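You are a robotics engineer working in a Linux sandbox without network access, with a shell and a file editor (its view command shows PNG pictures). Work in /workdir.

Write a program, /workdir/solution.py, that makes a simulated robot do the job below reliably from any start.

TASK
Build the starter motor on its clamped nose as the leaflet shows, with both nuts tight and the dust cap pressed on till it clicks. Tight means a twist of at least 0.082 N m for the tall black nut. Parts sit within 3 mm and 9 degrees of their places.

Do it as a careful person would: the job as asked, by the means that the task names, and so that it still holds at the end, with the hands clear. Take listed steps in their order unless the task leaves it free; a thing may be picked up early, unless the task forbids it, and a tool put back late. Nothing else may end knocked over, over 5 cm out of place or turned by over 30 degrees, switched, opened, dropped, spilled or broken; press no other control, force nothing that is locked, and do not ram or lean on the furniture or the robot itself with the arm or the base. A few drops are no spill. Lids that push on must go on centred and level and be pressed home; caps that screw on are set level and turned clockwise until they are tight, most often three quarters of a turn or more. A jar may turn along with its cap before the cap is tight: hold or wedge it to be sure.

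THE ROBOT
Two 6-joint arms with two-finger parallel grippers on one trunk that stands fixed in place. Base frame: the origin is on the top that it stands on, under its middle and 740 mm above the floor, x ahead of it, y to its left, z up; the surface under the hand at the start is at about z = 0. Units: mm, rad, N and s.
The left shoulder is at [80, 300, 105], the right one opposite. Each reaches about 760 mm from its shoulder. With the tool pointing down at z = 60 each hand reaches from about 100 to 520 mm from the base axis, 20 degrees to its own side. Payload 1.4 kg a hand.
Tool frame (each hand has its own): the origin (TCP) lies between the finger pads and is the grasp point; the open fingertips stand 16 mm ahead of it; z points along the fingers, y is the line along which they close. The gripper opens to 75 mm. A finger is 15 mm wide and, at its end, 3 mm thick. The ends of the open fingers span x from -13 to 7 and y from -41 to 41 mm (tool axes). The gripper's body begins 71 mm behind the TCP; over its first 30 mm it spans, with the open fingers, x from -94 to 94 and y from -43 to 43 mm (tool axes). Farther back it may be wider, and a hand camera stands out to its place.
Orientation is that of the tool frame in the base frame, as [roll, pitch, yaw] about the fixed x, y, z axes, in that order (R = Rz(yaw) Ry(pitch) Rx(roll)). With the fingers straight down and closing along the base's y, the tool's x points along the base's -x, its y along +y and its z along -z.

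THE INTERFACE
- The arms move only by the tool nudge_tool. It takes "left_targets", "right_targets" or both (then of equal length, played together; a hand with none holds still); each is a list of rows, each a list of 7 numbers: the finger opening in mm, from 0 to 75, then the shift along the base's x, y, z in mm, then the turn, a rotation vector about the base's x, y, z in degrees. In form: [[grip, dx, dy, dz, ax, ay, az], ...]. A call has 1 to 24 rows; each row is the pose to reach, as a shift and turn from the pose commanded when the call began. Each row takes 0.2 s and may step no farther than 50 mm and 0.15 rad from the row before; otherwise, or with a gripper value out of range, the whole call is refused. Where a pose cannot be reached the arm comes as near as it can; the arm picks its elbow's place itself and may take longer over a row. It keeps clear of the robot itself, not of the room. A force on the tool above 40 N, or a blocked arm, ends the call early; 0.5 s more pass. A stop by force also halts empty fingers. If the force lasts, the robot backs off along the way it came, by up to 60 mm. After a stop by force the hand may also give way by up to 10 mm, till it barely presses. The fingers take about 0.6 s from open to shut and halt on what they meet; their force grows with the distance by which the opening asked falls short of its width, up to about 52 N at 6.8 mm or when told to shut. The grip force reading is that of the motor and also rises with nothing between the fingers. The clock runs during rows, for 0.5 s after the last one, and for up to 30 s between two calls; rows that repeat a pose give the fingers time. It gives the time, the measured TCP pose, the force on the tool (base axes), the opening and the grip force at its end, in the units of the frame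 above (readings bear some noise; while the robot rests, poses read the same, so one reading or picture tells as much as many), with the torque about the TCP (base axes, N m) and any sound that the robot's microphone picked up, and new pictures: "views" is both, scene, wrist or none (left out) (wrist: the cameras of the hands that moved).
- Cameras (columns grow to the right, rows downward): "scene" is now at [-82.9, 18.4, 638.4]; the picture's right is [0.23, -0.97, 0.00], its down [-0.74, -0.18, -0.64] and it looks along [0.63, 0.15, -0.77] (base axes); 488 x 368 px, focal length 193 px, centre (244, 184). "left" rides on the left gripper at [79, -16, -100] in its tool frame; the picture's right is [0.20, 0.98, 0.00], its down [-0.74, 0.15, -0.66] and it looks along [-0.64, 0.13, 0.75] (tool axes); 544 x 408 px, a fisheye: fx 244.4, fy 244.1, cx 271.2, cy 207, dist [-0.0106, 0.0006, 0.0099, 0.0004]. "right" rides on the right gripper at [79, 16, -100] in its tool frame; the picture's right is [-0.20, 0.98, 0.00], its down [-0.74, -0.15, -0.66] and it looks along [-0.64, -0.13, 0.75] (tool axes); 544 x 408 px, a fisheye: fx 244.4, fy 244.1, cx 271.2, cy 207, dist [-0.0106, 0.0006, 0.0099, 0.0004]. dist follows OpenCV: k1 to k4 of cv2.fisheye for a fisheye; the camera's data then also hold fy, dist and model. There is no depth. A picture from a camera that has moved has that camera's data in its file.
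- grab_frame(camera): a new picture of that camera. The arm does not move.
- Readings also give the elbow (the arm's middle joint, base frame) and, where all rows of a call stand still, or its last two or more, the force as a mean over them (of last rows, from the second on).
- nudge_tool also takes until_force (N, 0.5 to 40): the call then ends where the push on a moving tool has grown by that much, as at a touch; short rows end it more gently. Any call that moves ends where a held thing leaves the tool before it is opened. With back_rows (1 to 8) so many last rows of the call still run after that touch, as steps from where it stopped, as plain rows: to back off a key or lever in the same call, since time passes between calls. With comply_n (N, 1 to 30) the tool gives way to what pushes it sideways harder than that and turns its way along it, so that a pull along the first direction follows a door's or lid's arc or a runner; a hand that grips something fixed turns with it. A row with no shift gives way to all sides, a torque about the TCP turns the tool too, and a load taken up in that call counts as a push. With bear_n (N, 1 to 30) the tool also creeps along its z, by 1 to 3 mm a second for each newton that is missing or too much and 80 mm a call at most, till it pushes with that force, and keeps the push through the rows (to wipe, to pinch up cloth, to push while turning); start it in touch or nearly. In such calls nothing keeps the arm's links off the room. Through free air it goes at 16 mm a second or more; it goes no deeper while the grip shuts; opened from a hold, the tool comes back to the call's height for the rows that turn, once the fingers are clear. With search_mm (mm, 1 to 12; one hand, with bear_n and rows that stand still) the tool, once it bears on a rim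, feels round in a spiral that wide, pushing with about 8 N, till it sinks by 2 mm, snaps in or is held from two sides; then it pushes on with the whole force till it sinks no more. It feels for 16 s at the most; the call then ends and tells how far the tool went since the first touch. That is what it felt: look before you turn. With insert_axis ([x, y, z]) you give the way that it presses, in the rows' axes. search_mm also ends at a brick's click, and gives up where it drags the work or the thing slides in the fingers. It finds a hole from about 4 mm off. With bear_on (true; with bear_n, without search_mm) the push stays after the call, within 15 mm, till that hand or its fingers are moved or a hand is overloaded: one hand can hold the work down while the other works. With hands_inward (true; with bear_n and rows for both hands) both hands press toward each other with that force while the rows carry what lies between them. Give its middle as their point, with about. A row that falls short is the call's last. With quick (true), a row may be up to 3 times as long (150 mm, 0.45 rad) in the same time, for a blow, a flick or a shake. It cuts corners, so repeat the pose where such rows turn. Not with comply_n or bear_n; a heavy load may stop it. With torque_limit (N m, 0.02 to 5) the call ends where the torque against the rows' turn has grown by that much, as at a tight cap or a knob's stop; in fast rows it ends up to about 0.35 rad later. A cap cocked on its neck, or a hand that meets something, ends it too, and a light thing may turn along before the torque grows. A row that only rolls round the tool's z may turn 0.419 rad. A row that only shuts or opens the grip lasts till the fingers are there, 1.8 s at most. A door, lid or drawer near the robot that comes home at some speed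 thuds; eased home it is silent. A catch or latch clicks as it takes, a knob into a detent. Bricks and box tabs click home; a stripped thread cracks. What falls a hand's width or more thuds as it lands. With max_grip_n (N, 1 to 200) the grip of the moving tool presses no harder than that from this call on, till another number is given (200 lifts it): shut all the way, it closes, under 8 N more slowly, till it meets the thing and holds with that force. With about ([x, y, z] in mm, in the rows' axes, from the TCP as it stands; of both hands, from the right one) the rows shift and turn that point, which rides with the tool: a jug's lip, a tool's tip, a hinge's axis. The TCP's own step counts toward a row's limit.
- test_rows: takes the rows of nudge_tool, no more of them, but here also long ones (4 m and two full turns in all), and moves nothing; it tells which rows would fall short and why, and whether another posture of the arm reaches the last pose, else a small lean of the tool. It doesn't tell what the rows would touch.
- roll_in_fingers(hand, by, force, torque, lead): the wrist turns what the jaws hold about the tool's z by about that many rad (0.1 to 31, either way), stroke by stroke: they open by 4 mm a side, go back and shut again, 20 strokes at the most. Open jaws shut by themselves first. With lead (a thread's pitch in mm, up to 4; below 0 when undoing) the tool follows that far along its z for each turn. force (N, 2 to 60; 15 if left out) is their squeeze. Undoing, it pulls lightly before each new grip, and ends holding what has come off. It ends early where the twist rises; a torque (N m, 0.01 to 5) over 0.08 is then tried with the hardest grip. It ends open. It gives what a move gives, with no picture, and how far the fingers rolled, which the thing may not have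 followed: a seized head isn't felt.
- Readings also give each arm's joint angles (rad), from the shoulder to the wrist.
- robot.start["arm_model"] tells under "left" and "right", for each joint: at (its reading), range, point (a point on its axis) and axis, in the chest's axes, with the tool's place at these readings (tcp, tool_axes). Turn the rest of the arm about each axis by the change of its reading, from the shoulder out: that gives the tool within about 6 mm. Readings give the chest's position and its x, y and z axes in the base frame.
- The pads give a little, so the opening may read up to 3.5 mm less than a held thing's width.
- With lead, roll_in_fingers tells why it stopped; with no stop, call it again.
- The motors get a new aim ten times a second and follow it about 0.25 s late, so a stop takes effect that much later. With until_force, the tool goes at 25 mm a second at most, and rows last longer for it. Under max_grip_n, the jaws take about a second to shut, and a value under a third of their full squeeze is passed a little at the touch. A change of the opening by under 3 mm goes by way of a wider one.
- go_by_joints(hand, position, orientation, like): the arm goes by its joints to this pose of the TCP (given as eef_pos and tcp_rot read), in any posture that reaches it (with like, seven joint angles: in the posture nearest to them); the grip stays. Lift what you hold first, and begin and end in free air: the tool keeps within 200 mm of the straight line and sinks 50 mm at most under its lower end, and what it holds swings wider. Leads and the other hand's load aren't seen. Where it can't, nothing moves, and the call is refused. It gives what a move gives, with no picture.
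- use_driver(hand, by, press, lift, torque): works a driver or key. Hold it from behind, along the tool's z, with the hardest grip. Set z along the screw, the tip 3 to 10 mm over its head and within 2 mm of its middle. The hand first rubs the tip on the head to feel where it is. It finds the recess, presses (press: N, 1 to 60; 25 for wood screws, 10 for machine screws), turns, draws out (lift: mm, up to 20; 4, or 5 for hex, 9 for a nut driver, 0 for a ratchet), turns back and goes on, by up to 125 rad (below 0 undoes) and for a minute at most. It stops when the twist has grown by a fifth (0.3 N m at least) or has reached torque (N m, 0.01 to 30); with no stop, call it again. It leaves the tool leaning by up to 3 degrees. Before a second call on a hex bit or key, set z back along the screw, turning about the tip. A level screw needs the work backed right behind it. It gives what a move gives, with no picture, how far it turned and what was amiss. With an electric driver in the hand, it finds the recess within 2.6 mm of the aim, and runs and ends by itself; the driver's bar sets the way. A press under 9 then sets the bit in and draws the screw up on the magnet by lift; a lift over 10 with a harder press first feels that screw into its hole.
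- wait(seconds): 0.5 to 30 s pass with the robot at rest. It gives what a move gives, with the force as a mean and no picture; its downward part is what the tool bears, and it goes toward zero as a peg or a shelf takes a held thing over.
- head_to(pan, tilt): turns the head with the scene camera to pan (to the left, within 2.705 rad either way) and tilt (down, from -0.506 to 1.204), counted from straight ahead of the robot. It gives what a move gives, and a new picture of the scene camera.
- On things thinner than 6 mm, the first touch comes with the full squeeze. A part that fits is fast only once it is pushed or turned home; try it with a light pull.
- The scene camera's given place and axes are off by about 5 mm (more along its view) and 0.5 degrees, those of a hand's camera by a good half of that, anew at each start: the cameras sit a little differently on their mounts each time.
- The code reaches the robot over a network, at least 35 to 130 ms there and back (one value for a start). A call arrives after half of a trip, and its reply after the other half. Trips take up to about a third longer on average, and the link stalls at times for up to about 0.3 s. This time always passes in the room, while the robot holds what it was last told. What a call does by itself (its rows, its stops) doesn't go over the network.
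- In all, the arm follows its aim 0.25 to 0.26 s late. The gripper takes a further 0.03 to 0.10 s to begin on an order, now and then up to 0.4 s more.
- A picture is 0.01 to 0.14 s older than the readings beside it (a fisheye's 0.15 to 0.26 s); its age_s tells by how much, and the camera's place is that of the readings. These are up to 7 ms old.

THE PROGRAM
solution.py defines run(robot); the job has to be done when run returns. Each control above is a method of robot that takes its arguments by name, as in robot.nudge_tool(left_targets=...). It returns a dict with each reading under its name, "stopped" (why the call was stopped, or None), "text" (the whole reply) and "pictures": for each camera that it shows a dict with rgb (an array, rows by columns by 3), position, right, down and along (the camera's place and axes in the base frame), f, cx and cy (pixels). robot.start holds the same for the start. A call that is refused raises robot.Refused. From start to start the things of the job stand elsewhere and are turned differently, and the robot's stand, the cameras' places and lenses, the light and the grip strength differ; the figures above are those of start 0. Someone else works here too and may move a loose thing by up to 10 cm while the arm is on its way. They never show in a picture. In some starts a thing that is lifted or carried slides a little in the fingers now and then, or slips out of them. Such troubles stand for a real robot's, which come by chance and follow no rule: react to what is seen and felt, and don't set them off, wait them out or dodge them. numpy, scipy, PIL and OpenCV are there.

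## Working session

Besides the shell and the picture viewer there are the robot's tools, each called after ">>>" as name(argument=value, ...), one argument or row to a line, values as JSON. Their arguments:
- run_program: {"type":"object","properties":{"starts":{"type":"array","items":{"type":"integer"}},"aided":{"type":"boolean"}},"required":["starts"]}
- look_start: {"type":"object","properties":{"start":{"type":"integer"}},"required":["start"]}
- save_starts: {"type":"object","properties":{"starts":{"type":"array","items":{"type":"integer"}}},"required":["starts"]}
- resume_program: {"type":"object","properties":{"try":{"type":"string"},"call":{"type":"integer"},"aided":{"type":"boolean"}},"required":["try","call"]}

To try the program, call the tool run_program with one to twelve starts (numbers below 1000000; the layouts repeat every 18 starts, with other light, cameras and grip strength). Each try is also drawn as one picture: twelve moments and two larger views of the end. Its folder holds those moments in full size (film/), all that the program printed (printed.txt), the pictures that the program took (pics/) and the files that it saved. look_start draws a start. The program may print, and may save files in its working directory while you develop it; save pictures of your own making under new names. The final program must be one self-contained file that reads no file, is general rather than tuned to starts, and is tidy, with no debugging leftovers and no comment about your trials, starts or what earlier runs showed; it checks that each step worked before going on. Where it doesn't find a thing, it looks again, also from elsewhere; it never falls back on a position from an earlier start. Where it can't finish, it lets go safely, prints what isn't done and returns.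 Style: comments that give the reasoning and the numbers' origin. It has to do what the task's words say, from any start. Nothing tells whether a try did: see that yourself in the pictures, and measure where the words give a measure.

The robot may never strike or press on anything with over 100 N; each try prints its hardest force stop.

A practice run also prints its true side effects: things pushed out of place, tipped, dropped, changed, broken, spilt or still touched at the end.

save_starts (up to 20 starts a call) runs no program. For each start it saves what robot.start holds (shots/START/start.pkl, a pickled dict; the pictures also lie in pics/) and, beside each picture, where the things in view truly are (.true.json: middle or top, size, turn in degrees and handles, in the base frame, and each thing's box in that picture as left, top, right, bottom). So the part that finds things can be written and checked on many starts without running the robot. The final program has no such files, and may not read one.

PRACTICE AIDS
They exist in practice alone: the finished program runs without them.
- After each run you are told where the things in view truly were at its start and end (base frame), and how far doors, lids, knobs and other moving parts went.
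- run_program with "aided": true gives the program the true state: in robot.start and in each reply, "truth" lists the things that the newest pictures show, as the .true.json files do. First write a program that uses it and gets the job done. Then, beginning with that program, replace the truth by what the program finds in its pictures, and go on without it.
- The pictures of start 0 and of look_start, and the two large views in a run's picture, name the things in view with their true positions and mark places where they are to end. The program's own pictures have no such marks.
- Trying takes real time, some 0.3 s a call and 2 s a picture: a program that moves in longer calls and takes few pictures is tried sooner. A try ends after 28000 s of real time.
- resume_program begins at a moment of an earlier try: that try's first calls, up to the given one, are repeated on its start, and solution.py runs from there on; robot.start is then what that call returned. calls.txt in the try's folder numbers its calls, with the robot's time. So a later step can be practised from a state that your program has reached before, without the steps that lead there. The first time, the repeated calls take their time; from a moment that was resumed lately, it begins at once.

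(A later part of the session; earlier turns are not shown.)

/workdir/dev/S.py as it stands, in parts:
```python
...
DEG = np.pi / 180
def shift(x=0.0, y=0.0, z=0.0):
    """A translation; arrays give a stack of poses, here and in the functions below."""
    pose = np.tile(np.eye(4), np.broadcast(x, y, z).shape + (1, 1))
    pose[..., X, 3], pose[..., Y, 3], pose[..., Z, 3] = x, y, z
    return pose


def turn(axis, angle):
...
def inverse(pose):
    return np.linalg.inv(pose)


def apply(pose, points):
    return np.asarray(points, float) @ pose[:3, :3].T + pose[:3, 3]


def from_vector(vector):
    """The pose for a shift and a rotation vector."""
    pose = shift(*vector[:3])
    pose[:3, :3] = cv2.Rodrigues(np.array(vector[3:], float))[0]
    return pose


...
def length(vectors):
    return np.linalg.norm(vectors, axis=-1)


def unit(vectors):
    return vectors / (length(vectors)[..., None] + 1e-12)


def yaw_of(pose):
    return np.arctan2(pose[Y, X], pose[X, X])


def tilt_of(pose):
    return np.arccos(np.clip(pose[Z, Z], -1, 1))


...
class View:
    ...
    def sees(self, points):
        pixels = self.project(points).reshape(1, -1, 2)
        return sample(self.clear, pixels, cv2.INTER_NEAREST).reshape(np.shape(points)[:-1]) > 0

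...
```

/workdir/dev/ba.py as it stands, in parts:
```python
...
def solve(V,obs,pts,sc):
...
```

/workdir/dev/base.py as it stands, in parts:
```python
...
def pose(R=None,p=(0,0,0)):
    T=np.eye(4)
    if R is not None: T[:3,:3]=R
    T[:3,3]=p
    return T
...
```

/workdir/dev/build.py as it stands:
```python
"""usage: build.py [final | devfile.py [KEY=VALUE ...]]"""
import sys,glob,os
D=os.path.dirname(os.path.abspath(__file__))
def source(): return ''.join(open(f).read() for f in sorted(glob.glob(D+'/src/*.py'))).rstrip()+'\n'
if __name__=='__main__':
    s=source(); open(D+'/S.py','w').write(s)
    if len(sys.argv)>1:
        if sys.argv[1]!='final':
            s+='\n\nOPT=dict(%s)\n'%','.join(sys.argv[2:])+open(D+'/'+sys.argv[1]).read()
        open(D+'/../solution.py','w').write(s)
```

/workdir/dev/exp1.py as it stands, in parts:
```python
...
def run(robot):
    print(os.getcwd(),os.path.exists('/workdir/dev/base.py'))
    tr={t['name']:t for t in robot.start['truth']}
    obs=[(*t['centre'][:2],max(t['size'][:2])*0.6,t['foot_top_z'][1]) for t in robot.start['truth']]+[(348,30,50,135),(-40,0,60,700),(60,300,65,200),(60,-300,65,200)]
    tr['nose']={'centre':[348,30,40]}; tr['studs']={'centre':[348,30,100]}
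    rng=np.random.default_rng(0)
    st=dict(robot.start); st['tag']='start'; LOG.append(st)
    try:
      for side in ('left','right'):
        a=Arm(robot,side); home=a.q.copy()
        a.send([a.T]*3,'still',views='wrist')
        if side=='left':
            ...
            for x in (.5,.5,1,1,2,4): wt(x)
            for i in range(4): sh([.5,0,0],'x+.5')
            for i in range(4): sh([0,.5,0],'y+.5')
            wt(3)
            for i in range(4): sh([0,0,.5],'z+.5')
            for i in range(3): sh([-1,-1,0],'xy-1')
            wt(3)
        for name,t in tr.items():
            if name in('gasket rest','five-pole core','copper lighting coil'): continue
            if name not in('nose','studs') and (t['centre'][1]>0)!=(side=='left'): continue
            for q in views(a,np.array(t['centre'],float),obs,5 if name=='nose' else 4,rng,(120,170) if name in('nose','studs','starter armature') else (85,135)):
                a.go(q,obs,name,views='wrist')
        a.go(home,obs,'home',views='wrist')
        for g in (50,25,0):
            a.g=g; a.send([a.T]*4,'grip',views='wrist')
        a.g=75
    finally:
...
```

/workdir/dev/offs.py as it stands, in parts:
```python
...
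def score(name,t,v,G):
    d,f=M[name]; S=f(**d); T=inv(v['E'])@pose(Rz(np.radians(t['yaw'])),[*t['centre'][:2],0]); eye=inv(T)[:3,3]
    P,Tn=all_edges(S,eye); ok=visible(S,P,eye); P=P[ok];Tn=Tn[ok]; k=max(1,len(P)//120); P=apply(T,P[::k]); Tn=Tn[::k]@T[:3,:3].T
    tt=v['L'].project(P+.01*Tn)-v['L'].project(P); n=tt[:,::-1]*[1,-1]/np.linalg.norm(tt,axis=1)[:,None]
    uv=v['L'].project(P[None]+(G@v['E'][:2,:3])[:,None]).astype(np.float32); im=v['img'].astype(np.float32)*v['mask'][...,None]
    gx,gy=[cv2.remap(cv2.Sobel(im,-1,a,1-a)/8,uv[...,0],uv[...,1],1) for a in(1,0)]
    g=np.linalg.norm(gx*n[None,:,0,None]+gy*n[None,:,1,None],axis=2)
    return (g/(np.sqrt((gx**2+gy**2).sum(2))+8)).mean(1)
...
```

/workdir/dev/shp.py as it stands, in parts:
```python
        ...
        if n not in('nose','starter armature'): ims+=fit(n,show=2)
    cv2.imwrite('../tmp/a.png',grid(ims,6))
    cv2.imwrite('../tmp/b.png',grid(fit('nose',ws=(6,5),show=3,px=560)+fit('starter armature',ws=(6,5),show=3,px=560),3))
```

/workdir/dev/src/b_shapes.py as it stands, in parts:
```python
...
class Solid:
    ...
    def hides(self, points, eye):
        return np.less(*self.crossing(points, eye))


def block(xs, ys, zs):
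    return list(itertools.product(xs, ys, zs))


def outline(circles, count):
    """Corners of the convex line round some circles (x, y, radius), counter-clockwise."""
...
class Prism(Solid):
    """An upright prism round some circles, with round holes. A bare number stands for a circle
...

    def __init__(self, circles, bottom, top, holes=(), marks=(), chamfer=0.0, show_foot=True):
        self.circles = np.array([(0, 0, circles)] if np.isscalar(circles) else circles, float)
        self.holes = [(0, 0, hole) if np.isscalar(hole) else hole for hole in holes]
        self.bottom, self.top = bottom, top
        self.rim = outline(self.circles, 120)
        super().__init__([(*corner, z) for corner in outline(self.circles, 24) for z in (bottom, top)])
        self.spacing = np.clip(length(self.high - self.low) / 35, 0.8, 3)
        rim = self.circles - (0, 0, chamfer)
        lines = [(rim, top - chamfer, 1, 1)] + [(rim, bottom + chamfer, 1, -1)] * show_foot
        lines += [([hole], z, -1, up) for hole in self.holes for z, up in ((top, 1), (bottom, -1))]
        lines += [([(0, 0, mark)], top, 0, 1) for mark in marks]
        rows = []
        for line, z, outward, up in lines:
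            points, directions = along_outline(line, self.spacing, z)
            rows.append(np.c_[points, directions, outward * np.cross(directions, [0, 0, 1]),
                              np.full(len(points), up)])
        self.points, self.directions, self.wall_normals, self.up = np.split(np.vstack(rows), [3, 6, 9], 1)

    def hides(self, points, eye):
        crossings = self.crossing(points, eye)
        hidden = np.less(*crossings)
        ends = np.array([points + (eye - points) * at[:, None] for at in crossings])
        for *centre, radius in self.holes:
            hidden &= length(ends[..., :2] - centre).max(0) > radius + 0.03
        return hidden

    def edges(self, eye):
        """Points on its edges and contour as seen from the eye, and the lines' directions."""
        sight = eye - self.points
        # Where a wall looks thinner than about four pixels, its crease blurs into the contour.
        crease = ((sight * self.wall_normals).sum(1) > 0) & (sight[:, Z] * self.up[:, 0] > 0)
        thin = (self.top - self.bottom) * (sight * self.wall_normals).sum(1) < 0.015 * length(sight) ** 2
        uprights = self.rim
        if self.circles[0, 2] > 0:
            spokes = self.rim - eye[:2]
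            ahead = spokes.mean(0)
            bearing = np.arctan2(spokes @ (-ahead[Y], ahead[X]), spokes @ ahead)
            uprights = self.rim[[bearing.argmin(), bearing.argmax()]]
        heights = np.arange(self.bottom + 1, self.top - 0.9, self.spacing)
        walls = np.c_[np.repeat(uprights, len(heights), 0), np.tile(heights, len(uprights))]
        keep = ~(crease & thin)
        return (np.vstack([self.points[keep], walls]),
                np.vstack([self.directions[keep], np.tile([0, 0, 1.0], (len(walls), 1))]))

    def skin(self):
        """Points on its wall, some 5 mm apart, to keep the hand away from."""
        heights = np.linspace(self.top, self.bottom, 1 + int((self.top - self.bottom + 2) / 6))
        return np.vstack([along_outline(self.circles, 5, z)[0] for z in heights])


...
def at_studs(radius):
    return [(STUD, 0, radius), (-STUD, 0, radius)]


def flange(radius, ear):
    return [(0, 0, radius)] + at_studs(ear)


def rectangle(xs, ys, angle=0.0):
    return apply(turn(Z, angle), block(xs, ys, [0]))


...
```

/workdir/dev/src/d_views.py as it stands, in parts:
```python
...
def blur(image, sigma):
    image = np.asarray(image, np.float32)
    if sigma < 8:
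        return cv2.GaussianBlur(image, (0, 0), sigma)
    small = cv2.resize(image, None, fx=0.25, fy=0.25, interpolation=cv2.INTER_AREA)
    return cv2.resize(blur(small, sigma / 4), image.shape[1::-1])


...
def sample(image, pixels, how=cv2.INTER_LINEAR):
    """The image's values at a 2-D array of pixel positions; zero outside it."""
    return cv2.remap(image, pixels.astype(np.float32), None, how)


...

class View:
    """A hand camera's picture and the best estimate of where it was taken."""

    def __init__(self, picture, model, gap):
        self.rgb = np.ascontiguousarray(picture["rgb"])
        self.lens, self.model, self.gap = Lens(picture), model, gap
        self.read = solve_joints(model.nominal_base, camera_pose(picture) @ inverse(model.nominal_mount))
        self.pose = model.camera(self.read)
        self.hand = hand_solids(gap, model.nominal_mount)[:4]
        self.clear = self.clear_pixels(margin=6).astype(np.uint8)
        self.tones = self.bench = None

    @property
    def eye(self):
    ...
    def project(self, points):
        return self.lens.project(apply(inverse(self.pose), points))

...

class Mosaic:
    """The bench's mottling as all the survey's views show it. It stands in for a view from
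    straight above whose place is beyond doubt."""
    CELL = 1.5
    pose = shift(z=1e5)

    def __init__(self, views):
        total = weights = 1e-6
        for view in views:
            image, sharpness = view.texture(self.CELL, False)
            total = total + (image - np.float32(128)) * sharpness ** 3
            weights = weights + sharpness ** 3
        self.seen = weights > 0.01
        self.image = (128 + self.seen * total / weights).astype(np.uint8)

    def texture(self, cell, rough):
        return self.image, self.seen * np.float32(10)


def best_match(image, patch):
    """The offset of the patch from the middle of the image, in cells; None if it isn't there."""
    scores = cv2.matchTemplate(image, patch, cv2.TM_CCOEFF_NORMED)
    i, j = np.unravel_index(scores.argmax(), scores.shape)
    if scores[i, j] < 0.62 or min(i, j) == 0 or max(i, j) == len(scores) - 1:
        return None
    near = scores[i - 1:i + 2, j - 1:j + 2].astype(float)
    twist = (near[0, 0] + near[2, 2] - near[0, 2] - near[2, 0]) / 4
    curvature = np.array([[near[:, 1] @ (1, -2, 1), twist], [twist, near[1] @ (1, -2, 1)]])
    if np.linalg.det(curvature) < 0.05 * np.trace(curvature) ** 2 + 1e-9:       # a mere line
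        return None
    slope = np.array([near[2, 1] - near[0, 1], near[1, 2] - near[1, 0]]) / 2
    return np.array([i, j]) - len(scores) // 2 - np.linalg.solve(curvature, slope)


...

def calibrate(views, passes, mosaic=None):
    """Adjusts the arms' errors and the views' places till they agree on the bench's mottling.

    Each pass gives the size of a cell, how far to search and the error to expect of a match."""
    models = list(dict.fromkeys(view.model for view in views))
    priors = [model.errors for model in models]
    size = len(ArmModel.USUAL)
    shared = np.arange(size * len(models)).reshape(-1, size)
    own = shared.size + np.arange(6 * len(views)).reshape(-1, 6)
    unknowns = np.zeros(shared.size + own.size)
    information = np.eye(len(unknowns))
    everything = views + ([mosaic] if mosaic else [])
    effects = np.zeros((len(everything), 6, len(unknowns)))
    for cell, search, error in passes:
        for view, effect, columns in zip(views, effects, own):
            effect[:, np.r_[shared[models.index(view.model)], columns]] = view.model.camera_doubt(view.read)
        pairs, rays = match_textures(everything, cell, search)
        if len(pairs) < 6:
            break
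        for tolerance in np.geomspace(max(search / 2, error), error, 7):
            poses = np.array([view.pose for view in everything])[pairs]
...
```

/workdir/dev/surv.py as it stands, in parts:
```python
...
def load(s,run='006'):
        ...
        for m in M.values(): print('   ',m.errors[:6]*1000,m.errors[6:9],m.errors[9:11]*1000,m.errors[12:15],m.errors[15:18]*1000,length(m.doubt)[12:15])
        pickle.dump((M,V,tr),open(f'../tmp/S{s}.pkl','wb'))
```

View /workdir/tmp/a.png

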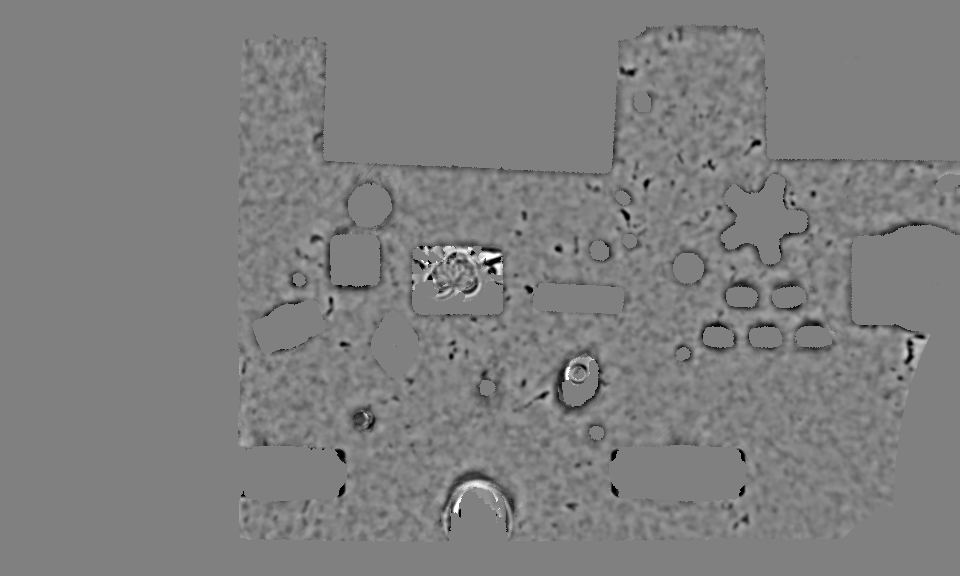

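```bash
cd /workdir/dev && python - <<'EOF'
s=open('src/d_views.py').read()
open('old_views_with_mosaic.py','w').write(s)
a=s.index('class Mosaic'); b=s.index('def best_match')
s=s[:a]+s[b:]
s=s.replace('def calibrate(views, passes, mosaic=None):','def calibrate(views, passes):').replace('    everything = views + ([mosaic] if mosaic else [])\n','').replace('everything','views')
s=s.replace('''        self.tones = self.bench = None
''','''        self.tones = self.bench = None
        self.edges = edge_field(self.rgb)
''')
s=s.replace('''class View:''','''def edge_field(rgb):
    """The direction across the picture's edges as (cos, sin) of twice its angle, times up to 100
    for a clear edge. In clutter it averages to nothing."""
    image = blur(rgb, 0.6)
    across, down = (cv2.Sobel(image, -1, *order, scale=1 / 8) for order in ((1, 0), (0, 1)))
    energy = (across ** 2 + down ** 2).sum(2)
    field = np.dstack([(across ** 2 - down ** 2).sum(2), 2 * (across * down).sum(2)])
    return (100 * field / (cv2.dilate(energy, np.ones((3, 3))) + 40)[..., None]).astype(np.int8)


class View:''')
open('src/d_views.py','w').write(s)
EOF
cat > src/c_parts.py <<'EOF'
# ---------------------------------------------------------------------------------------------
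# The parts. Their sizes were measured in close pictures; each stands on z = 0 the way it goes in.
# ---------------------------------------------------------------------------------------------
class Kind:
    def __init__(self, name, prisms, symmetry=0):
        self.name, self.prisms, self.symmetry = name, prisms, symmetry
        corners = np.vstack([prism.corners for prism in prisms])
        self.height = corners[:, Z].max()
        self.radius = length(corners[:, :2]).max()
        self.middle = np.array([0, 0, self.height / 2])
        self.size = length(corners - self.middle).max()
        self.skin = np.vstack([prism.skin() for prism in prisms])


BRUSH_ANGLES = np.array([45, 135, 225, 315]) * DEG
NOSE = Kind("nose", [
    Prism(rectangle((-62, 62), (-45, 45)), 0, 6), Prism(30, 6, 22), Prism(24, 22, 48, [5.1], show_foot=False),
    Prism(flange(28.6, 8.3), 44, 50, [14]), Prism(19.2, 50, 53, [14]), Prism(15, 48, 53, [13.2], show_rim=False),
    *(Prism([stud], 50, 144) for stud in at_studs(2.75))], 2)
LARGE_BEARING = Kind("large black bearing", [Prism(13, 0, 10, [5.4], [7.2, 10.7], 0.3)])
GASKET = Kind("green starter gasket", [Prism(flange(28.1, 7.6), 0, 2, [20.6, *at_studs(3.4)])], 2)
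ARMATURE = Kind("starter armature", [
    Prism(4.7, 0, 28), Prism(14, 28, 71, show_rim=False), Prism(18.7, 35.4, 58.7),
    Prism(9.9, 72, 86, show_foot=False), Prism(3.75, 87, 107, show_foot=False)])
CAN = Kind("black magnet can", [Prism(27, 0, 50, [20.3])])
PLATE = Kind("brown brush plate", [Prism(flange(28.6, 7.7), 0, 3, [11, *at_studs(3.3)])] + [
    Prism(rectangle(xs, ys, angle), 3, 9) for angle in BRUSH_ANGLES
    for xs, ys in (((12.2, 24.5), (4.45, 5.75)), ((12.2, 24.5), (-5.75, -4.45)), ((23.2, 24.5), (-4.45, 4.45)))], 2)
BRUSH = Kind("carbon brush", [Prism(rectangle((-5.9, 5.9), (-3.9, 3.9)), 0, 14.8)], 2)
RED_WASHER = Kind("red thrust washer", [Prism(8.9, 0, 2, [4.25])])
COVER = Kind("alloy end cover", [
    Prism(28.5, 0, 19, [4.7]), Prism(flange(28.5, 9), 19, 23, [4.7, *at_studs(3.3)]), Prism(13.5, 23, 26.5, [11.6])], 2)
SMALL_BEARING = Kind("small blue bearing", [Prism(11, 0, 9, [4.3], [6.2, 8.65], 0.3)])
WASHER = Kind("steel stud washer", [Prism(8.35, 0, 2, [3.5])])
NUT = Kind("tall black nut", [Prism([(6.9 * np.sin(k * 60 * DEG), 6.9 * np.cos(k * 60 * DEG), 0) for k in range(6)], 0, 11, [3.15])], 6)
CAP = Kind("orange dust cap", [Prism(16.4, 0, 13.5)])
HOLDER = Kind("armature holder", [Prism(rectangle((-30, 30), (-30, 30)), 0, 32, [5.1])], 4)


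class Thing:
    def __init__(self, kind, pose):
        self.kind, self.pose = kind, pose

    @property
    def middle(self):
        return apply(self.pose, self.kind.middle)


EOF
python - <<'EOF'
s=open('src/b_shapes.py').read()
s=s.replace('chamfer=0.0, show_foot=True):','chamfer=0.0, show_foot=True, show_rim=True):')
s=s.replace('''        lines = [(rim, top - chamfer, 1, 1)] + [(rim, bottom + chamfer, 1, -1)] * show_foot
''','''        lines = [(rim, top - chamfer, 1, 1), (rim, bottom + chamfer, 1, -1)][:show_rim * (1 + show_foot)]
''')
s=s.replace("        rows = []\n","        rows = [np.zeros((0, 10))]\n").replace("self.bottom, self.top = bottom, top\n","self.bottom, self.top, self.show_rim = bottom, top, show_rim\n")
s=s.replace("self.top - 0.9, self.spacing)","self.top - 0.9, self.spacing) if self.show_rim else []")
open('src/b_shapes.py','w').write(s)
EOF
cat > src/e_fit.py <<'EOF'
# ---------------------------------------------------------------------------------------------
# Fitting outlines to pictures
# ---------------------------------------------------------------------------------------------
def unhidden(points, eye, solids, pose):
    """Which of the points the eye sees past some solids."""
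    points, eye = apply(inverse(pose), points), apply(inverse(pose), eye)
    sight = unit(points - eye)
    seen = np.ones(len(points), bool)
    for solid in solids:
        middle, size = (solid.low + solid.high) / 2, length(solid.high - solid.low) / 2
        near = np.flatnonzero(seen & ((sight @ (middle - eye)) ** 2 > length(middle - eye) ** 2 - size ** 2))
        if len(near):
            seen[near] = ~solid.hides(points[near], eye)
    return seen


def in_sight(view, points, things):
    """Which of the points show in the view, a good millimetre clear of the fingers' outline."""
    pixels = view.project(points)
    seen = (length(pixels - view.lens.centre) < view.rgb.shape[1] / 2 - 8) & (
        abs(pixels[:, Y] - len(view.rgb) / 2) < len(view.rgb) / 2 - 4)
    for side in (-1.2, 1.2):
        seen[seen] = unhidden(points[seen], view.eye, view.hand, view.tool @ shift(0.6, side, 0.6))
    for thing in things:
        seen[seen] = unhidden(points[seen], view.eye, thing.kind.prisms, thing.pose)
    return seen


def visible_edges(view, things, others):
    points, directions = [], []
    for thing in things:
        for prism in thing.kind.prisms:
            at, along = prism.edges(apply(inverse(thing.pose), view.eye))
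            points.append(apply(thing.pose, at))
            directions.append(along @ thing.pose[:3, :3].T)
    points, directions = np.vstack(points), np.vstack(directions)
    seen = in_sight(view, points, [*things, *others])
    return points[seen], directions[seen]


def picture_normals(view, points, directions):
    pixels = view.project(points)
    return pixels, unit(view.project(points + 0.01 * directions) - pixels)[..., ::-1] * (1, -1)


def scan(things, views, shifts, others=()):
    """How well the things' outlines lie on edges (1 at best) for each of these shifts."""
    total, count = np.zeros(len(shifts)), 10
    for view in views:
        points, directions = visible_edges(view, things, others)
        every = 1 + len(points) // 400
        points, directions = points[::every], directions[::every]
        if len(points):
            across, down = picture_normals(view, points, directions)[1].T
            field = sample(np.float32(view.edges), view.project(points + shifts[:, None]))
            total += (field[..., 0] @ (across ** 2 - down ** 2) + field[..., 1] @ (2 * across * down)) / 100
            count += len(points)
    return total / count


def disc(radius, step):
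    """A square grid of level shifts within a radius, the nearest first."""
    line = step * np.arange(-int(radius / step), int(radius / step) + 1)
    shifts = np.array(block(line, line, [0.0]))
    return shifts[np.argsort(length(shifts), kind="stable")][:np.sum(length(shifts) <= radius + 1e-6)]


def nearest_edges(image, pixels, normals, window):
    """How far along each normal the most likely edge lies, and its contrast."""
    steps = np.arange(-window - 1, window + 1.01, 0.5)
    profiles = sample(image, pixels[:, None] + normals[:, None] * steps[:, None], cv2.INTER_CUBIC)
    slopes = length(profiles[:, 2:] - profiles[:, :-2])
    before, here, after = slopes[:, :-2], slopes[:, 1:-1], slopes[:, 2:]
    merit = np.sqrt(here) * (here >= before) * (here >= after) * np.exp(-(steps[2:-2] / window) ** 2)
    best = np.arange(len(pixels)), merit.argmax(1)
    fraction = (before - after)[best] / ((before + after - 2 * here)[best] - 1e-6) / 4
    return steps[2:-2][best[1]] + fraction.clip(-0.5, 0.5), here[best] * (merit[best] > 0)


def fit(things, views, centre, freedom, others=(), start=(0, 0, 0), windows=(3, 2.5, 2, 1.5, 1.5)):
    """The rigid move that lays the things' outlines on the pictures' edges.

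    The columns of freedom are the shifts and turns about the centre that count as one sigma.
    The search begins at the shift start."""
    def move_by(step):
        return shift(*centre) @ from_vector(step) @ shift(*-centre)

    step = np.r_[start, 0, 0, 0]
    begun = [Thing(thing.kind, move_by(step) @ thing.pose) for thing in things]
    outlines = [(view, np.float32(view.rgb), *visible_edges(view, begun, others)) for view in views]
    for window in windows:
        rows = [np.zeros((0, 8))]
        move = move_by(step) @ shift(*-np.array(start))
        for view, image, points, directions in outlines:
            if len(points):
                points = apply(move, points)
                pixels, normals = picture_normals(view, points, directions @ move[:3, :3].T)
                by_shift = ((view.project(points[:, None] + 0.01 * np.eye(3)) - pixels[:, None])
                            @ normals[..., None])[..., 0] / 0.01
                slopes = np.c_[by_shift, np.cross(points - centre - step[:3], by_shift)]
                offsets, contrast = nearest_edges(image, pixels, normals, window)
                rows.append(np.c_[slopes, offsets + slopes @ step, contrast])
        rows = np.vstack(rows)
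        slopes, offsets, contrast = rows[:, :6], rows[:, 6], rows[:, 7]
        for _ in range(3):
            misses = (offsets - slopes @ step) / (0.4 * window)
            weights = contrast / np.hypot(contrast, 15) / (1 + misses ** 2)
            system = slopes @ freedom * weights[:, None]
            step = freedom @ np.linalg.solve(system.T @ system + np.eye(freedom.shape[1]),
                                             system.T @ (offsets * weights))
    return move_by(step)


def settle(thing, views, radius, others=(), any_turn=False, rise=0.0):
    """Finds a thing that rests on the bench near where it is thought to be; gives its score."""
    nearest = min(length(view.eye - thing.middle) for view in views)
    shifts = disc(radius, nearest / 220)
    upright = tilt_of(thing.pose) < 0.1
    period = 2 * np.pi / max(1, thing.kind.symmetry if upright else 1)
    turnable = thing.kind.symmetry or not upright
    count = int(np.ceil(period * thing.kind.size * 50 / nearest + 2)) if any_turn and turnable else 1
    best = (-np.inf,)
    for angle in np.arange(count) * period / count:
        trial = Thing(thing.kind, shift(*thing.middle) @ turn(Z, angle) @ shift(*-thing.middle) @ thing.pose)
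        scores = scan([trial], views, shifts, others)
        if scores.max() > best[0]:
            best = scores.max(), shift(*shifts[scores.argmax()]) @ trial.pose
    thing.pose = best[1]
    for _ in range(2):
        freedom = np.diag([3, 3, rise, 0, 0, 0.3 * bool(turnable)])
        thing.pose = fit([thing], views, thing.middle, freedom, others, windows=(2.5, 2, 1.5)) @ thing.pose
    return scan([thing], views, shifts[:1], others)[0]


EOF
cat > dv.py <<'EOF'
from surv import *
KINDS=[v for v in vars(S).values() if isinstance(v,Kind)]; BY={k.name:k for k in KINDS}
def grid(ims,n):
    h=max(i.shape[0] for i in ims); w=max(i.shape[1] for i in ims)
    ims=[cv2.copyMakeBorder(i,0,h-i.shape[0],0,w-i.shape[1],0) for i in ims]
    ims=ims+[np.zeros_like(ims[0])]*(-len(ims)%n)
    return np.vstack([np.hstack(ims[i:i+n]) for i in range(0,len(ims),n)])
def crop(v,tgt,half,px=300,things=(),others=(),gamma=.7,text='',second=()):
    d=np.asarray(tgt,float)-v.eye; D=length(d); z=d/D; x=unit(np.cross(z,[0,0,1.])); y=np.cross(z,x)
    a=(np.arange(px)-(px-1)/2)*2*half/px
    o=sample(v.rgb,v.project(np.asarray(tgt)+a[None,:,None]*x+a[:,None,None]*y),cv2.INTER_CUBIC)
    o=np.ascontiguousarray((255*(o[...,::-1]/255.)**gamma).astype(np.uint8))
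    for A,B,c in((things,[*others,*second],(0,255,0)),(second,[*others,*things],(255,0,255))):
      if A:
        Q=visible_edges(v,A,B)[0]-v.eye
        for q in np.stack([Q@x,Q@y],-1)/(Q@z)[...,None]*D*px/2/half+(px-1)/2: cv2.circle(o,tuple((q*8).astype(int).tolist()),5,c,-1,cv2.LINE_8,3)
    cv2.putText(o,text,(2,12),0,.42,(0,255,255),1)
    return o
def truth_thing(t):
    k=BY[t['name']]
    if t['tilt']>45: return None
    return Thing(k,shift(*t['centre'][:2],t['foot_top_z'][0])@turn(Z,t['yaw']*DEG))
EOF
cat > t.py <<'EOF'
from dv import *
import collections
R=collections.defaultdict(list); ims=[]; rng=np.random.default_rng(0); tt=0;n=0
for s in (0,3,7,11):
    M,V,tr=pickle.load(open(f'../tmp/S{s}.pkl','rb')); C,A=pickle.load(open(f'../tmp/C{s}.pkl','rb'))
    for v in C: v.edges=edge_field(v.rgb); v.pose=v.E
    T=[truth_thing(t) for t in tr if t['name'] in BY]+[Thing(NOSE,shift(348-20*(s==7),30)@turn(Z,np.pi/2))]
    for t in T: t.pose=A@t.pose
    for t in T:
        O=[o for o in T if o is not t]
        vs=[v for v in C if length(v.eye-t.middle)<150+t.kind.size and in_sight(v,apply(t.pose,t.kind.skin),O).mean()>.7]
        if len(vs)<2: continue
        sc=settle(t,vs,25 if t.kind is NOSE else 3,O)
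        for v in vs:
            u=Thing(t.kind,shift(*rng.uniform(-3,3,2))@t.pose@turn(Z,rng.uniform(-1,1)*(t.kind is not NOSE))); t0=time.time(); c=settle(u,[v],6,O,t.kind is not NOSE); tt+=time.time()-t0; n+=1
            d=u.middle-t.middle; f=unit((t.middle-v.eye)*[1,1,0]); p=2*np.pi/max(t.kind.symmetry,1); a=((yaw_of(u.pose)-yaw_of(t.pose)+p/2)%p-p/2)/DEG*bool(t.kind.symmetry)
            R[t.kind.name].append([d@f,np.cross(f,d)[2],a,c]); ims.append((length(d)+abs(a)/8,crop(v,t.middle,t.kind.size+3,260,[u],O,text=f'{length(d):.1f} {a:.0f} {c:.2f}')))
for k,r in R.items(): r=np.array(r); print(k,len(r),'mean',r.mean(0),'std',r.std(0),'max',abs(r).max(0)[:3],r[:,3].min().round(2))
print(tt/n)
cv2.imwrite('../tmp/a.png',grid([i for _,i in sorted(ims,key=lambda a:-a[0])[:12]],6))
EOF
export OMP_NUM_THREADS=1; python t.py
```

```text
large black bearing 14 mean [-0.03  0.03  0.    0.66] std [0.12 0.09 0.   0.04] max [0.24 0.2  0.  ] 0.55
green starter gasket 18 mean [0.03 0.08 0.06 0.55] std [0.17 0.16 0.25 0.04] max [0.34 0.46 0.54] 0.48
starter armature 18 mean [0.2  0.03 0.   0.43] std [1.02 0.15 0.   0.04] max [2.95 0.28 0.  ] 0.32
black magnet can 18 mean [-0.25  0.06  0.    0.49] std [0.39 0.29 0.   0.05] max [1.3  0.62 0.  ] 0.4
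brown brush plate 17 mean [-0.01  0.09 -0.11  0.42] std [0.34 0.29 0.14 0.03] max [1.06 0.65 0.44] 0.33
carbon brush 20 mean [ 0.14 -0.   -2.26  0.53] std [ 0.79  0.11 13.71  0.12] max [ 3.53  0.27 60.49] 0.04
alloy end cover 16 mean [ 0.05  0.08 -0.03  0.44] std [0.27 0.23 0.3  0.02] max [0.73 0.44 0.75] 0.4
small blue bearing 16 mean [0.08 0.05 0.   0.62] std [0.14 0.12 0.   0.06] max [0.38 0.21 0.  ] 0.51
steel stud washer 48 mean [0.02 0.06 0.   0.45] std [0.4  0.24 0.   0.08] max [1.62 1.18 0.  ] 0.22
orange dust cap 12 mean [-0.09 -0.01  0.    0.69] std [0.2  0.08 0.   0.02] max [0.47 0.18 0.  ] 0.64
armature holder 4 mean [ 0.03  0.03 -0.04  0.65] std [0.41 0.08 0.06 0.03] max [0.47 0.13 0.1 ] 0.62
nose 48 mean [0.51 0.08 0.05 0.47] std [0.89 0.33 0.26 0.04] max [2.85 0.79 0.83] 0.38
red thrust washer 15 mean [0.11 0.01 0.   0.46] std [0.39 0.11 0.   0.06] max [0.92 0.24 0.  ] 0.38
tall black nut 9 mean [0.11 0.08 0.59 0.6 ] std [0.1  0.09 0.72 0.04] max [0.24 0.2  2.02] 0.51
0.13460510292332686
```

View /workdir/tmp/a.png

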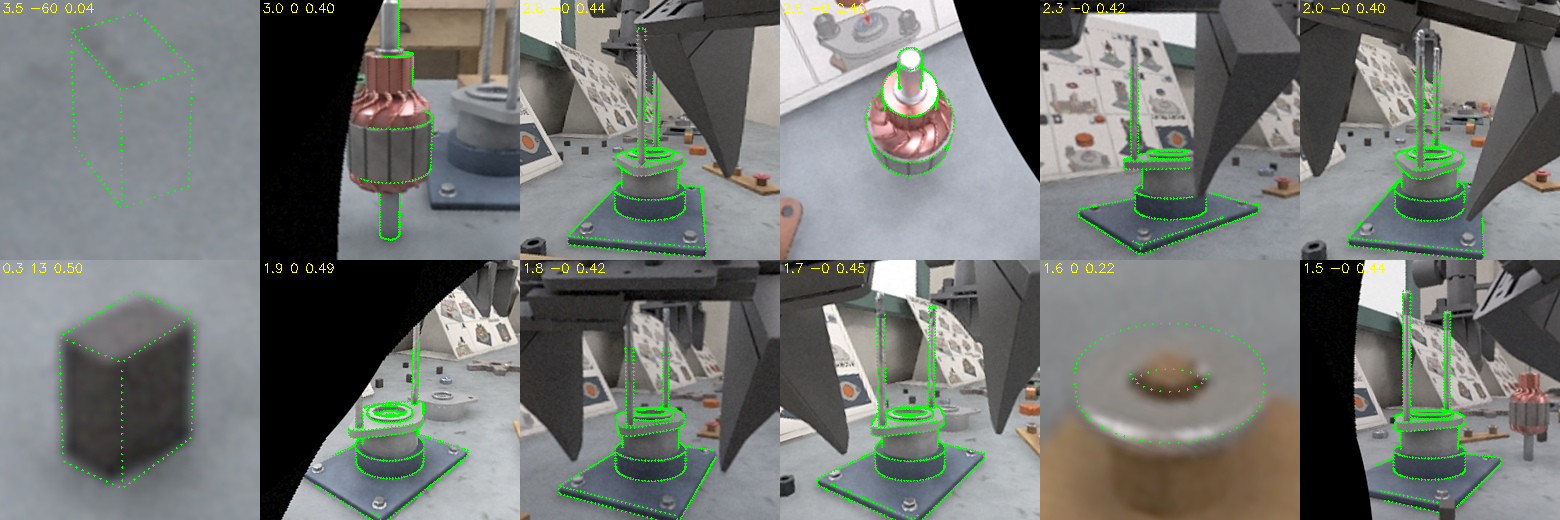

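```bash
cd /workdir/dev && cat > gt.py <<'EOF'
from dv import *
def best_views(V,t,n=5):
    vs=[v for v in V if v.sees(apply(t.pose,t.kind.skin)).mean()>.8]
    return sorted(vs,key=lambda v:length(v.eye-t.middle))[:n]
for s in map(int,sys.argv[1:]):
    M,V,tr=pickle.load(open(f'../tmp/S{s}.pkl','rb'))
    for v in V: v.edges=edge_field(v.rgb)
    T=[truth_thing(t) for t in tr if t['name'] in BY and t['tilt']<45]
    c=[t for t in tr if t['name']=='five-pole core'][0]['centre']; T.append(Thing(NOSE,shift(c[0]-87,c[1]+456)@turn(Z,np.pi/2)))
    a=[];b=[]
    for t in T:
        if t.kind in(CAP,GASKET,HOLDER,COVER):
            u=Thing(t.kind,t.pose); settle(u,best_views(V,t,4),30); a.append(u.middle@(1,1j,0)); b.append(t.middle@(1,1j,0))
    a=np.array(a);b=np.array(b); ang=np.angle(np.vdot(b-b.mean(),a-a.mean())); d=a.mean()-b.mean()*np.exp(1j*ang); A=shift(d.real,d.imag)@turn(Z,ang)
    o=[]
    for t in T:
        t.pose=A@t.pose; m=t.middle; vs=best_views(V,t); sc=settle(t,vs,2); o.append(f'{t.kind.name.split()[-1][:3]}:{sc:.2f}/{len(vs)}/{length(vs[0].eye-m):.0f}')
    print(s,len(T),abs(a-b*np.exp(1j*ang)-d).max().round(1),*o)
    pickle.dump((M,V,tr),open(f'../tmp/S{s}.pkl','wb')); pickle.dump((A,[(t.kind.name,t.pose) for t in T]),open(f'../tmp/G{s}.pkl','wb'))
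EOF
export OMP_NUM_THREADS=1; python gt.py 0 1 2 3 4 5 > ../tmp/o1 2>&1 & sleep 2; python gt.py 6 7 8 9 10 11 | cut -c1-330 | sed -n '2,4p'; wait; cut -c1-12 ../tmp/o1
cat > t.py <<'EOF'
from dv import *
import collections
R=collections.defaultdict(list); Q=collections.defaultdict(list)
for s in range(12):
    M,V,tr=pickle.load(open(f'../tmp/S{s}.pkl','rb')); A,T=pickle.load(open(f'../tmp/G{s}.pkl','rb')); T=[Thing(BY[n],p) for n,p in T]
    for t in T:
        P=apply(t.pose,(t.kind.skin-t.kind.middle)*(.75 if t.kind not in(NUT,BRUSH) else .5)+t.kind.middle); q=[]
        for v in V:
            if length(v.eye-t.middle)<420 and v.sees(P).all() and in_sight(v,P[::5],[o for o in T if o is not t]).all():
                q.append(sample(np.float32(v.tones),v.project(P)[None])[0])
        if q: R[t.kind.name]+=q; Q[t.kind.name].append(np.median(np.vstack(q),0))
    for t in tr:
        if t['name'] in('copper lighting coil','five-pole core'):
            P=apply(A,disc(6,2)+t['centre'])
            R[t['name']]+=[sample(np.float32(v.tones),v.project(P)[None])[0] for v in V if v.sees(P).all() and length(v.eye-P[0])<420]
ims=[]
for k,r in R.items():
    r=np.vstack(r); o=[]
    if k in Q: print(k,np.min(Q[k],0),np.max(Q[k],0))
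    for j,rg in((0,(-2,1)),(2,(-.6,.6))):
        h=np.histogram2d(r[:,j],r[:,1],(120,240),(rg,(-.8,1.6)))[0][::-1]; im=cv2.cvtColor((255*(h/h.max())**.4).astype(np.uint8),8)
        im[:,::40,0]=160; im[::20,:,0]=160; im[:,80,2]=200; im[40 if j==0 else 60,:,2]=200; o.append(im)
    o=np.vstack(o); cv2.putText(o,k[-16:],(90,12),0,.42,(0,255,255),1); o[:,0]=255; o[0]=255; ims.append(o)
cv2.imwrite('../tmp/a.png',grid(ims,6))
EOF
python t.py
```

```text
7 19 0.6 bea:0.52/5/325 gas:0.60/5/308 arm:0.41/5/306 can:0.61/5/229 pla:0.17/5/356 bru:0.50/5/260 bru:0.52/5/388 bru:0.46/5/316 bru:0.46/5/311 was:0.54/5/322 cov:0.43/5/289 was:0.71/5/314 was:0.75/5/310 nut:0.44/5/342 nut:0.41/5/327 cap:0.74/5/350 bea:0.18/5/419 hol:0.68/5/235 nos:0.50/5/248
8 19 1.0 bea:0.42/5/332 gas:0.48/5/346 arm:0.40/5/243 can:0.46/5/353 pla:0.16/3/362 bru:0.43/5/351 bru:0.47/5/275 bru:0.47/5/253 was:0.44/5/272 cov:0.40/5/350 bea:0.30/5/319 was:0.67/5/298 was:0.74/5/314 nut:0.47/5/305 nut:0.42/5/337 cap:0.73/5/245 bru:0.53/5/333 hol:0.63/5/306 nos:0.49/5/174
9 17 0.3 bea:0.44/5/328 gas:0.59/5/339 can:0.63/5/311 pla:0.18/5/346 bru:0.51/5/241 bru:0.43/5/292 bru:0.48/5/304 bru:0.44/5/306 was:0.40/5/266 cov:0.47/5/296 bea:0.30/5/288 was:0.73/5/249 was:0.79/5/239 nut:0.48/5/279 nut:0.46/5/226 cap:0.73/5/382 nos:0.45/5/257
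0 19 1.3 bea
1 18 0.6 bea
2 19 0.7 bea
3 19 0.6 bea
Traceback (m
  File "/wor
    c=[t for
      ~~~~~~
IndexError: Traceback (most recent call last):
  File "/workdir/dev/gt.py", line 9, in <module>
    c=[t for t in tr if t['name']=='five-pole core'][0]['centre']; T.append(Thing(NOSE,shift(c[0]-87,c[1]+456)@turn(Z,np.pi/2)))
      ~~~~~~~~~~~~~~~~~~~~~~~~~~~~~~~~~~~~~~~~~~~~~~^^^
IndexError: list index out of range
Traceback (most recent call last):
  File "/workdir/dev/t.py", line 5, in <module>
    M,V,tr=pickle.load(open(f'../tmp/S{s}.pkl','rb')); A,T=pickle.load(open(f'../tmp/G{s}.pkl','rb')); T=[Thing(BY[n],p) for n,p in T]
                                                                       ~~~~^^^^^^^^^^^^^^^^^^^^^^^^^
FileNotFoundError: [Errno 2] No such file or directory: '../tmp/G4.pkl'
```

View /workdir/tmp/a.png

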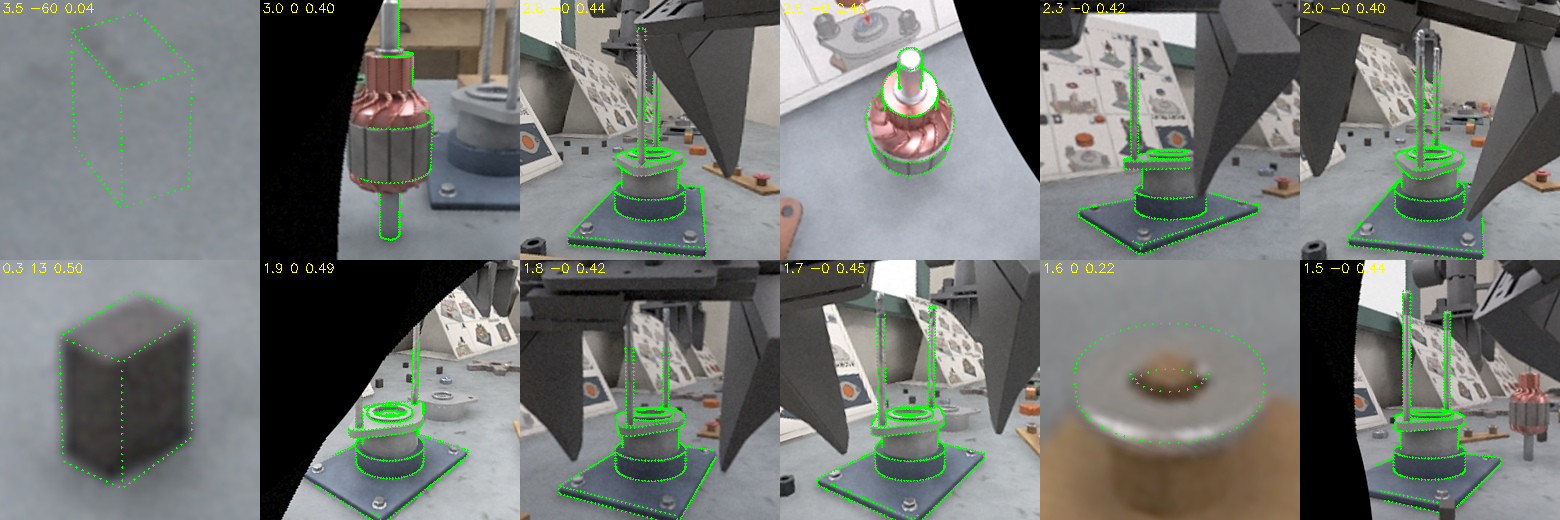

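```bash
cd /workdir/dev && python - <<'EOF'
s=open('gt.py').read()
s=s.replace("t['name']=='five-pole core'][0]['centre']; T.append(Thing(NOSE,shift(c[0]-87,c[1]+456)","t['name']=='armature holder'][0]['centre']; T.append(Thing(NOSE,shift(c[0]-30,c[1]-155)")
open('gt.py','w').write(s)
s=open('src/b_shapes.py').read()
s=s.replace('''        rim = self.circles - (0, 0, chamfer)
''','''        self.width = np.ptp(self.corners @ self.normals[:, abs(self.normals[Z]) < 0.5], axis=0).min()
        rim = self.circles - (0, 0, chamfer)
''')
s=s.replace('''        sight = eye - self.points
''','''        if length(eye) > 150 * self.width:          # under two pixels wide
            return np.zeros((2, 0, 3))
        sight = eye - self.points
''')
open('src/b_shapes.py','w').write(s)
EOF
export OMP_NUM_THREADS=1; python gt.py 4 5 | cut -c1-100; python t.py
```

```text
4 19 1.3 bea:0.47/5/317 gas:0.65/5/220 arm:0.36/5/261 can:0.64/5/268 pla:0.58/5/311 bru:0.47/5/317 b
5 19 0.4 bea:0.60/5/229 gas:0.56/5/313 arm:0.41/5/254 can:0.66/5/348 pla:0.63/5/299 bru:0.50/5/304 wTraceback (most recent call last):
  File "/workdir/dev/t.py", line 5, in <module>
    M,V,tr=pickle.load(open(f'../tmp/S{s}.pkl','rb')); A,T=pickle.load(open(f'../tmp/G{s}.pkl','rb')); T=[Thing(BY[n],p) for n,p in T]
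                                                                       ~~~~^^^^^^^^^^^^^^^^^^^^^^^^^
FileNotFoundError: [Errno 2] No such file or directory: '../tmp/G11.pkl'
```

View /workdir/tmp/a.png

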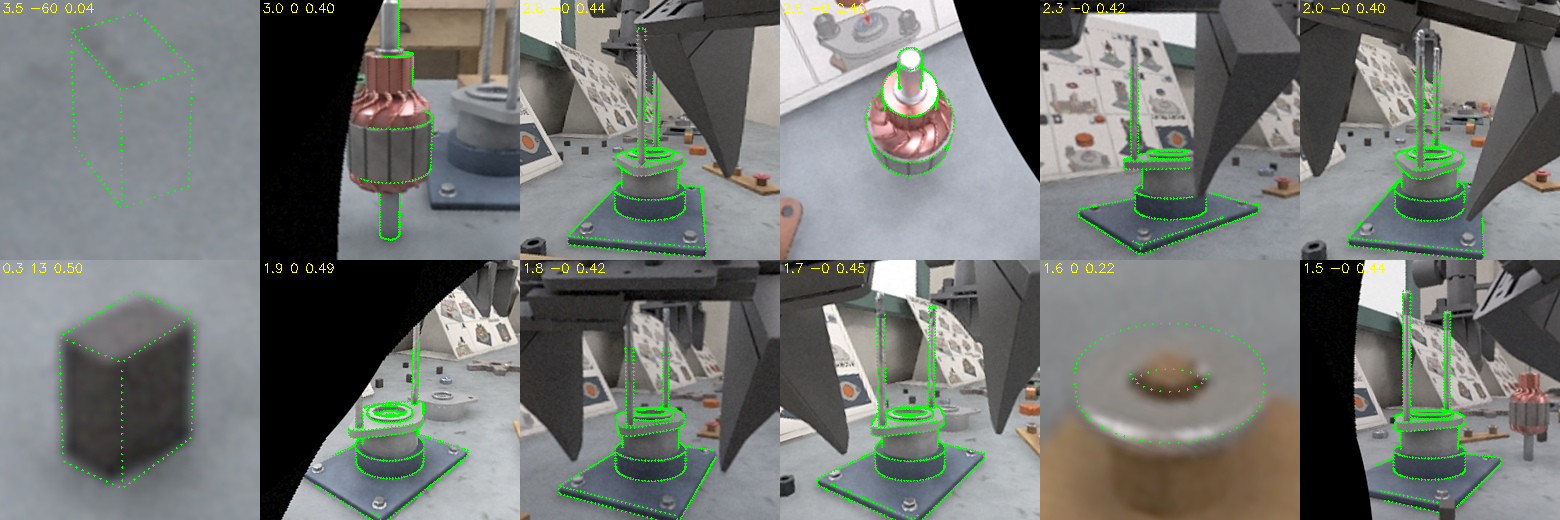

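```bash
cd /workdir/dev && rm ../tmp/a.png; export OMP_NUM_THREADS=1; python gt.py 11 | cut -c1-100; python t.py
```

```text
Traceback (most recent call last):
  File "/workdir/dev/gt.py", line 9, in <module>
    c=[t for t in tr if t['name']=='armature holder'][0]['centre']; T.append(Thing(NOSE,shift(c[0]-30,c[1]-155)@turn(Z,np.pi/2)))
      ~~~~~~~~~~~~~~~~~~~~~~~~~~~~~~~~~~~~~~~~~~~~~~~^^^
IndexError: list index out of range
Traceback (most recent call last):
  File "/workdir/dev/t.py", line 5, in <module>
    M,V,tr=pickle.load(open(f'../tmp/S{s}.pkl','rb')); A,T=pickle.load(open(f'../tmp/G{s}.pkl','rb')); T=[Thing(BY[n],p) for n,p in T]
                                                                       ~~~~^^^^^^^^^^^^^^^^^^^^^^^^^
FileNotFoundError: [Errno 2] No such file or directory: '../tmp/G11.pkl'
```

View /workdir/tmp/a.png

```text
The path /workdir/tmp/a.png does not exist. Please provide a valid path.
```

```bash
cd /workdir/dev && export OMP_NUM_THREADS=1; sed -i "s/c=\[t for t in tr if t\['name'\]=='armature holder'\]\[0\]/c=([t for t in tr if t['name']=='armature holder']+[dict(centre=[378,185])])[0]/" gt.py; python gt.py 11 | cut -c1-100; python t.py
```

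```text
11 18 0.5 bea:0.45/5/358 gas:0.62/5/291 arm:0.47/5/276 can:0.66/5/285 pla:0.59/5/326 bru:0.37/5/235 
large black bearing [-0.33  0.01 -0.02] [-0.06  0.05 -0.01]
green starter gasket [-0.21 -0.09  0.32] [-0.14 -0.07  0.33]
starter armature [-0.5   0.5  -0.21] [-0.26  0.56 -0.18]
black magnet can [-1.21 -0.04 -0.02] [-1.08  0.   -0.01]
brown brush plate [-0.46  0.55 -0.01] [-0.32  0.67  0.01]
carbon brush [-0.96  0.11 -0.04] [-0.47  0.15 -0.03]
alloy end cover [ 0.24  0.02 -0.01] [ 0.36  0.06 -0.01]
small blue bearing [-0.1  -0.29 -0.07] [ 0.19 -0.15 -0.05]
steel stud washer [ 0.16  0.08 -0.02] [ 0.46  0.12 -0.  ]
tall black nut [-1.3  -0.05 -0.03] [-0.82 -0.   -0.01]
orange dust cap [-0.22  1.17 -0.06] [-0.08  1.36 -0.01]
armature holder [-0.    0.58  0.03] [0.06 0.63 0.04]
red thrust washer [-0.23  0.61 -0.32] [-0.15  0.67 -0.26]
nose [-0.13  0.01 -0.01] [ 0.09  0.03 -0.01]
```

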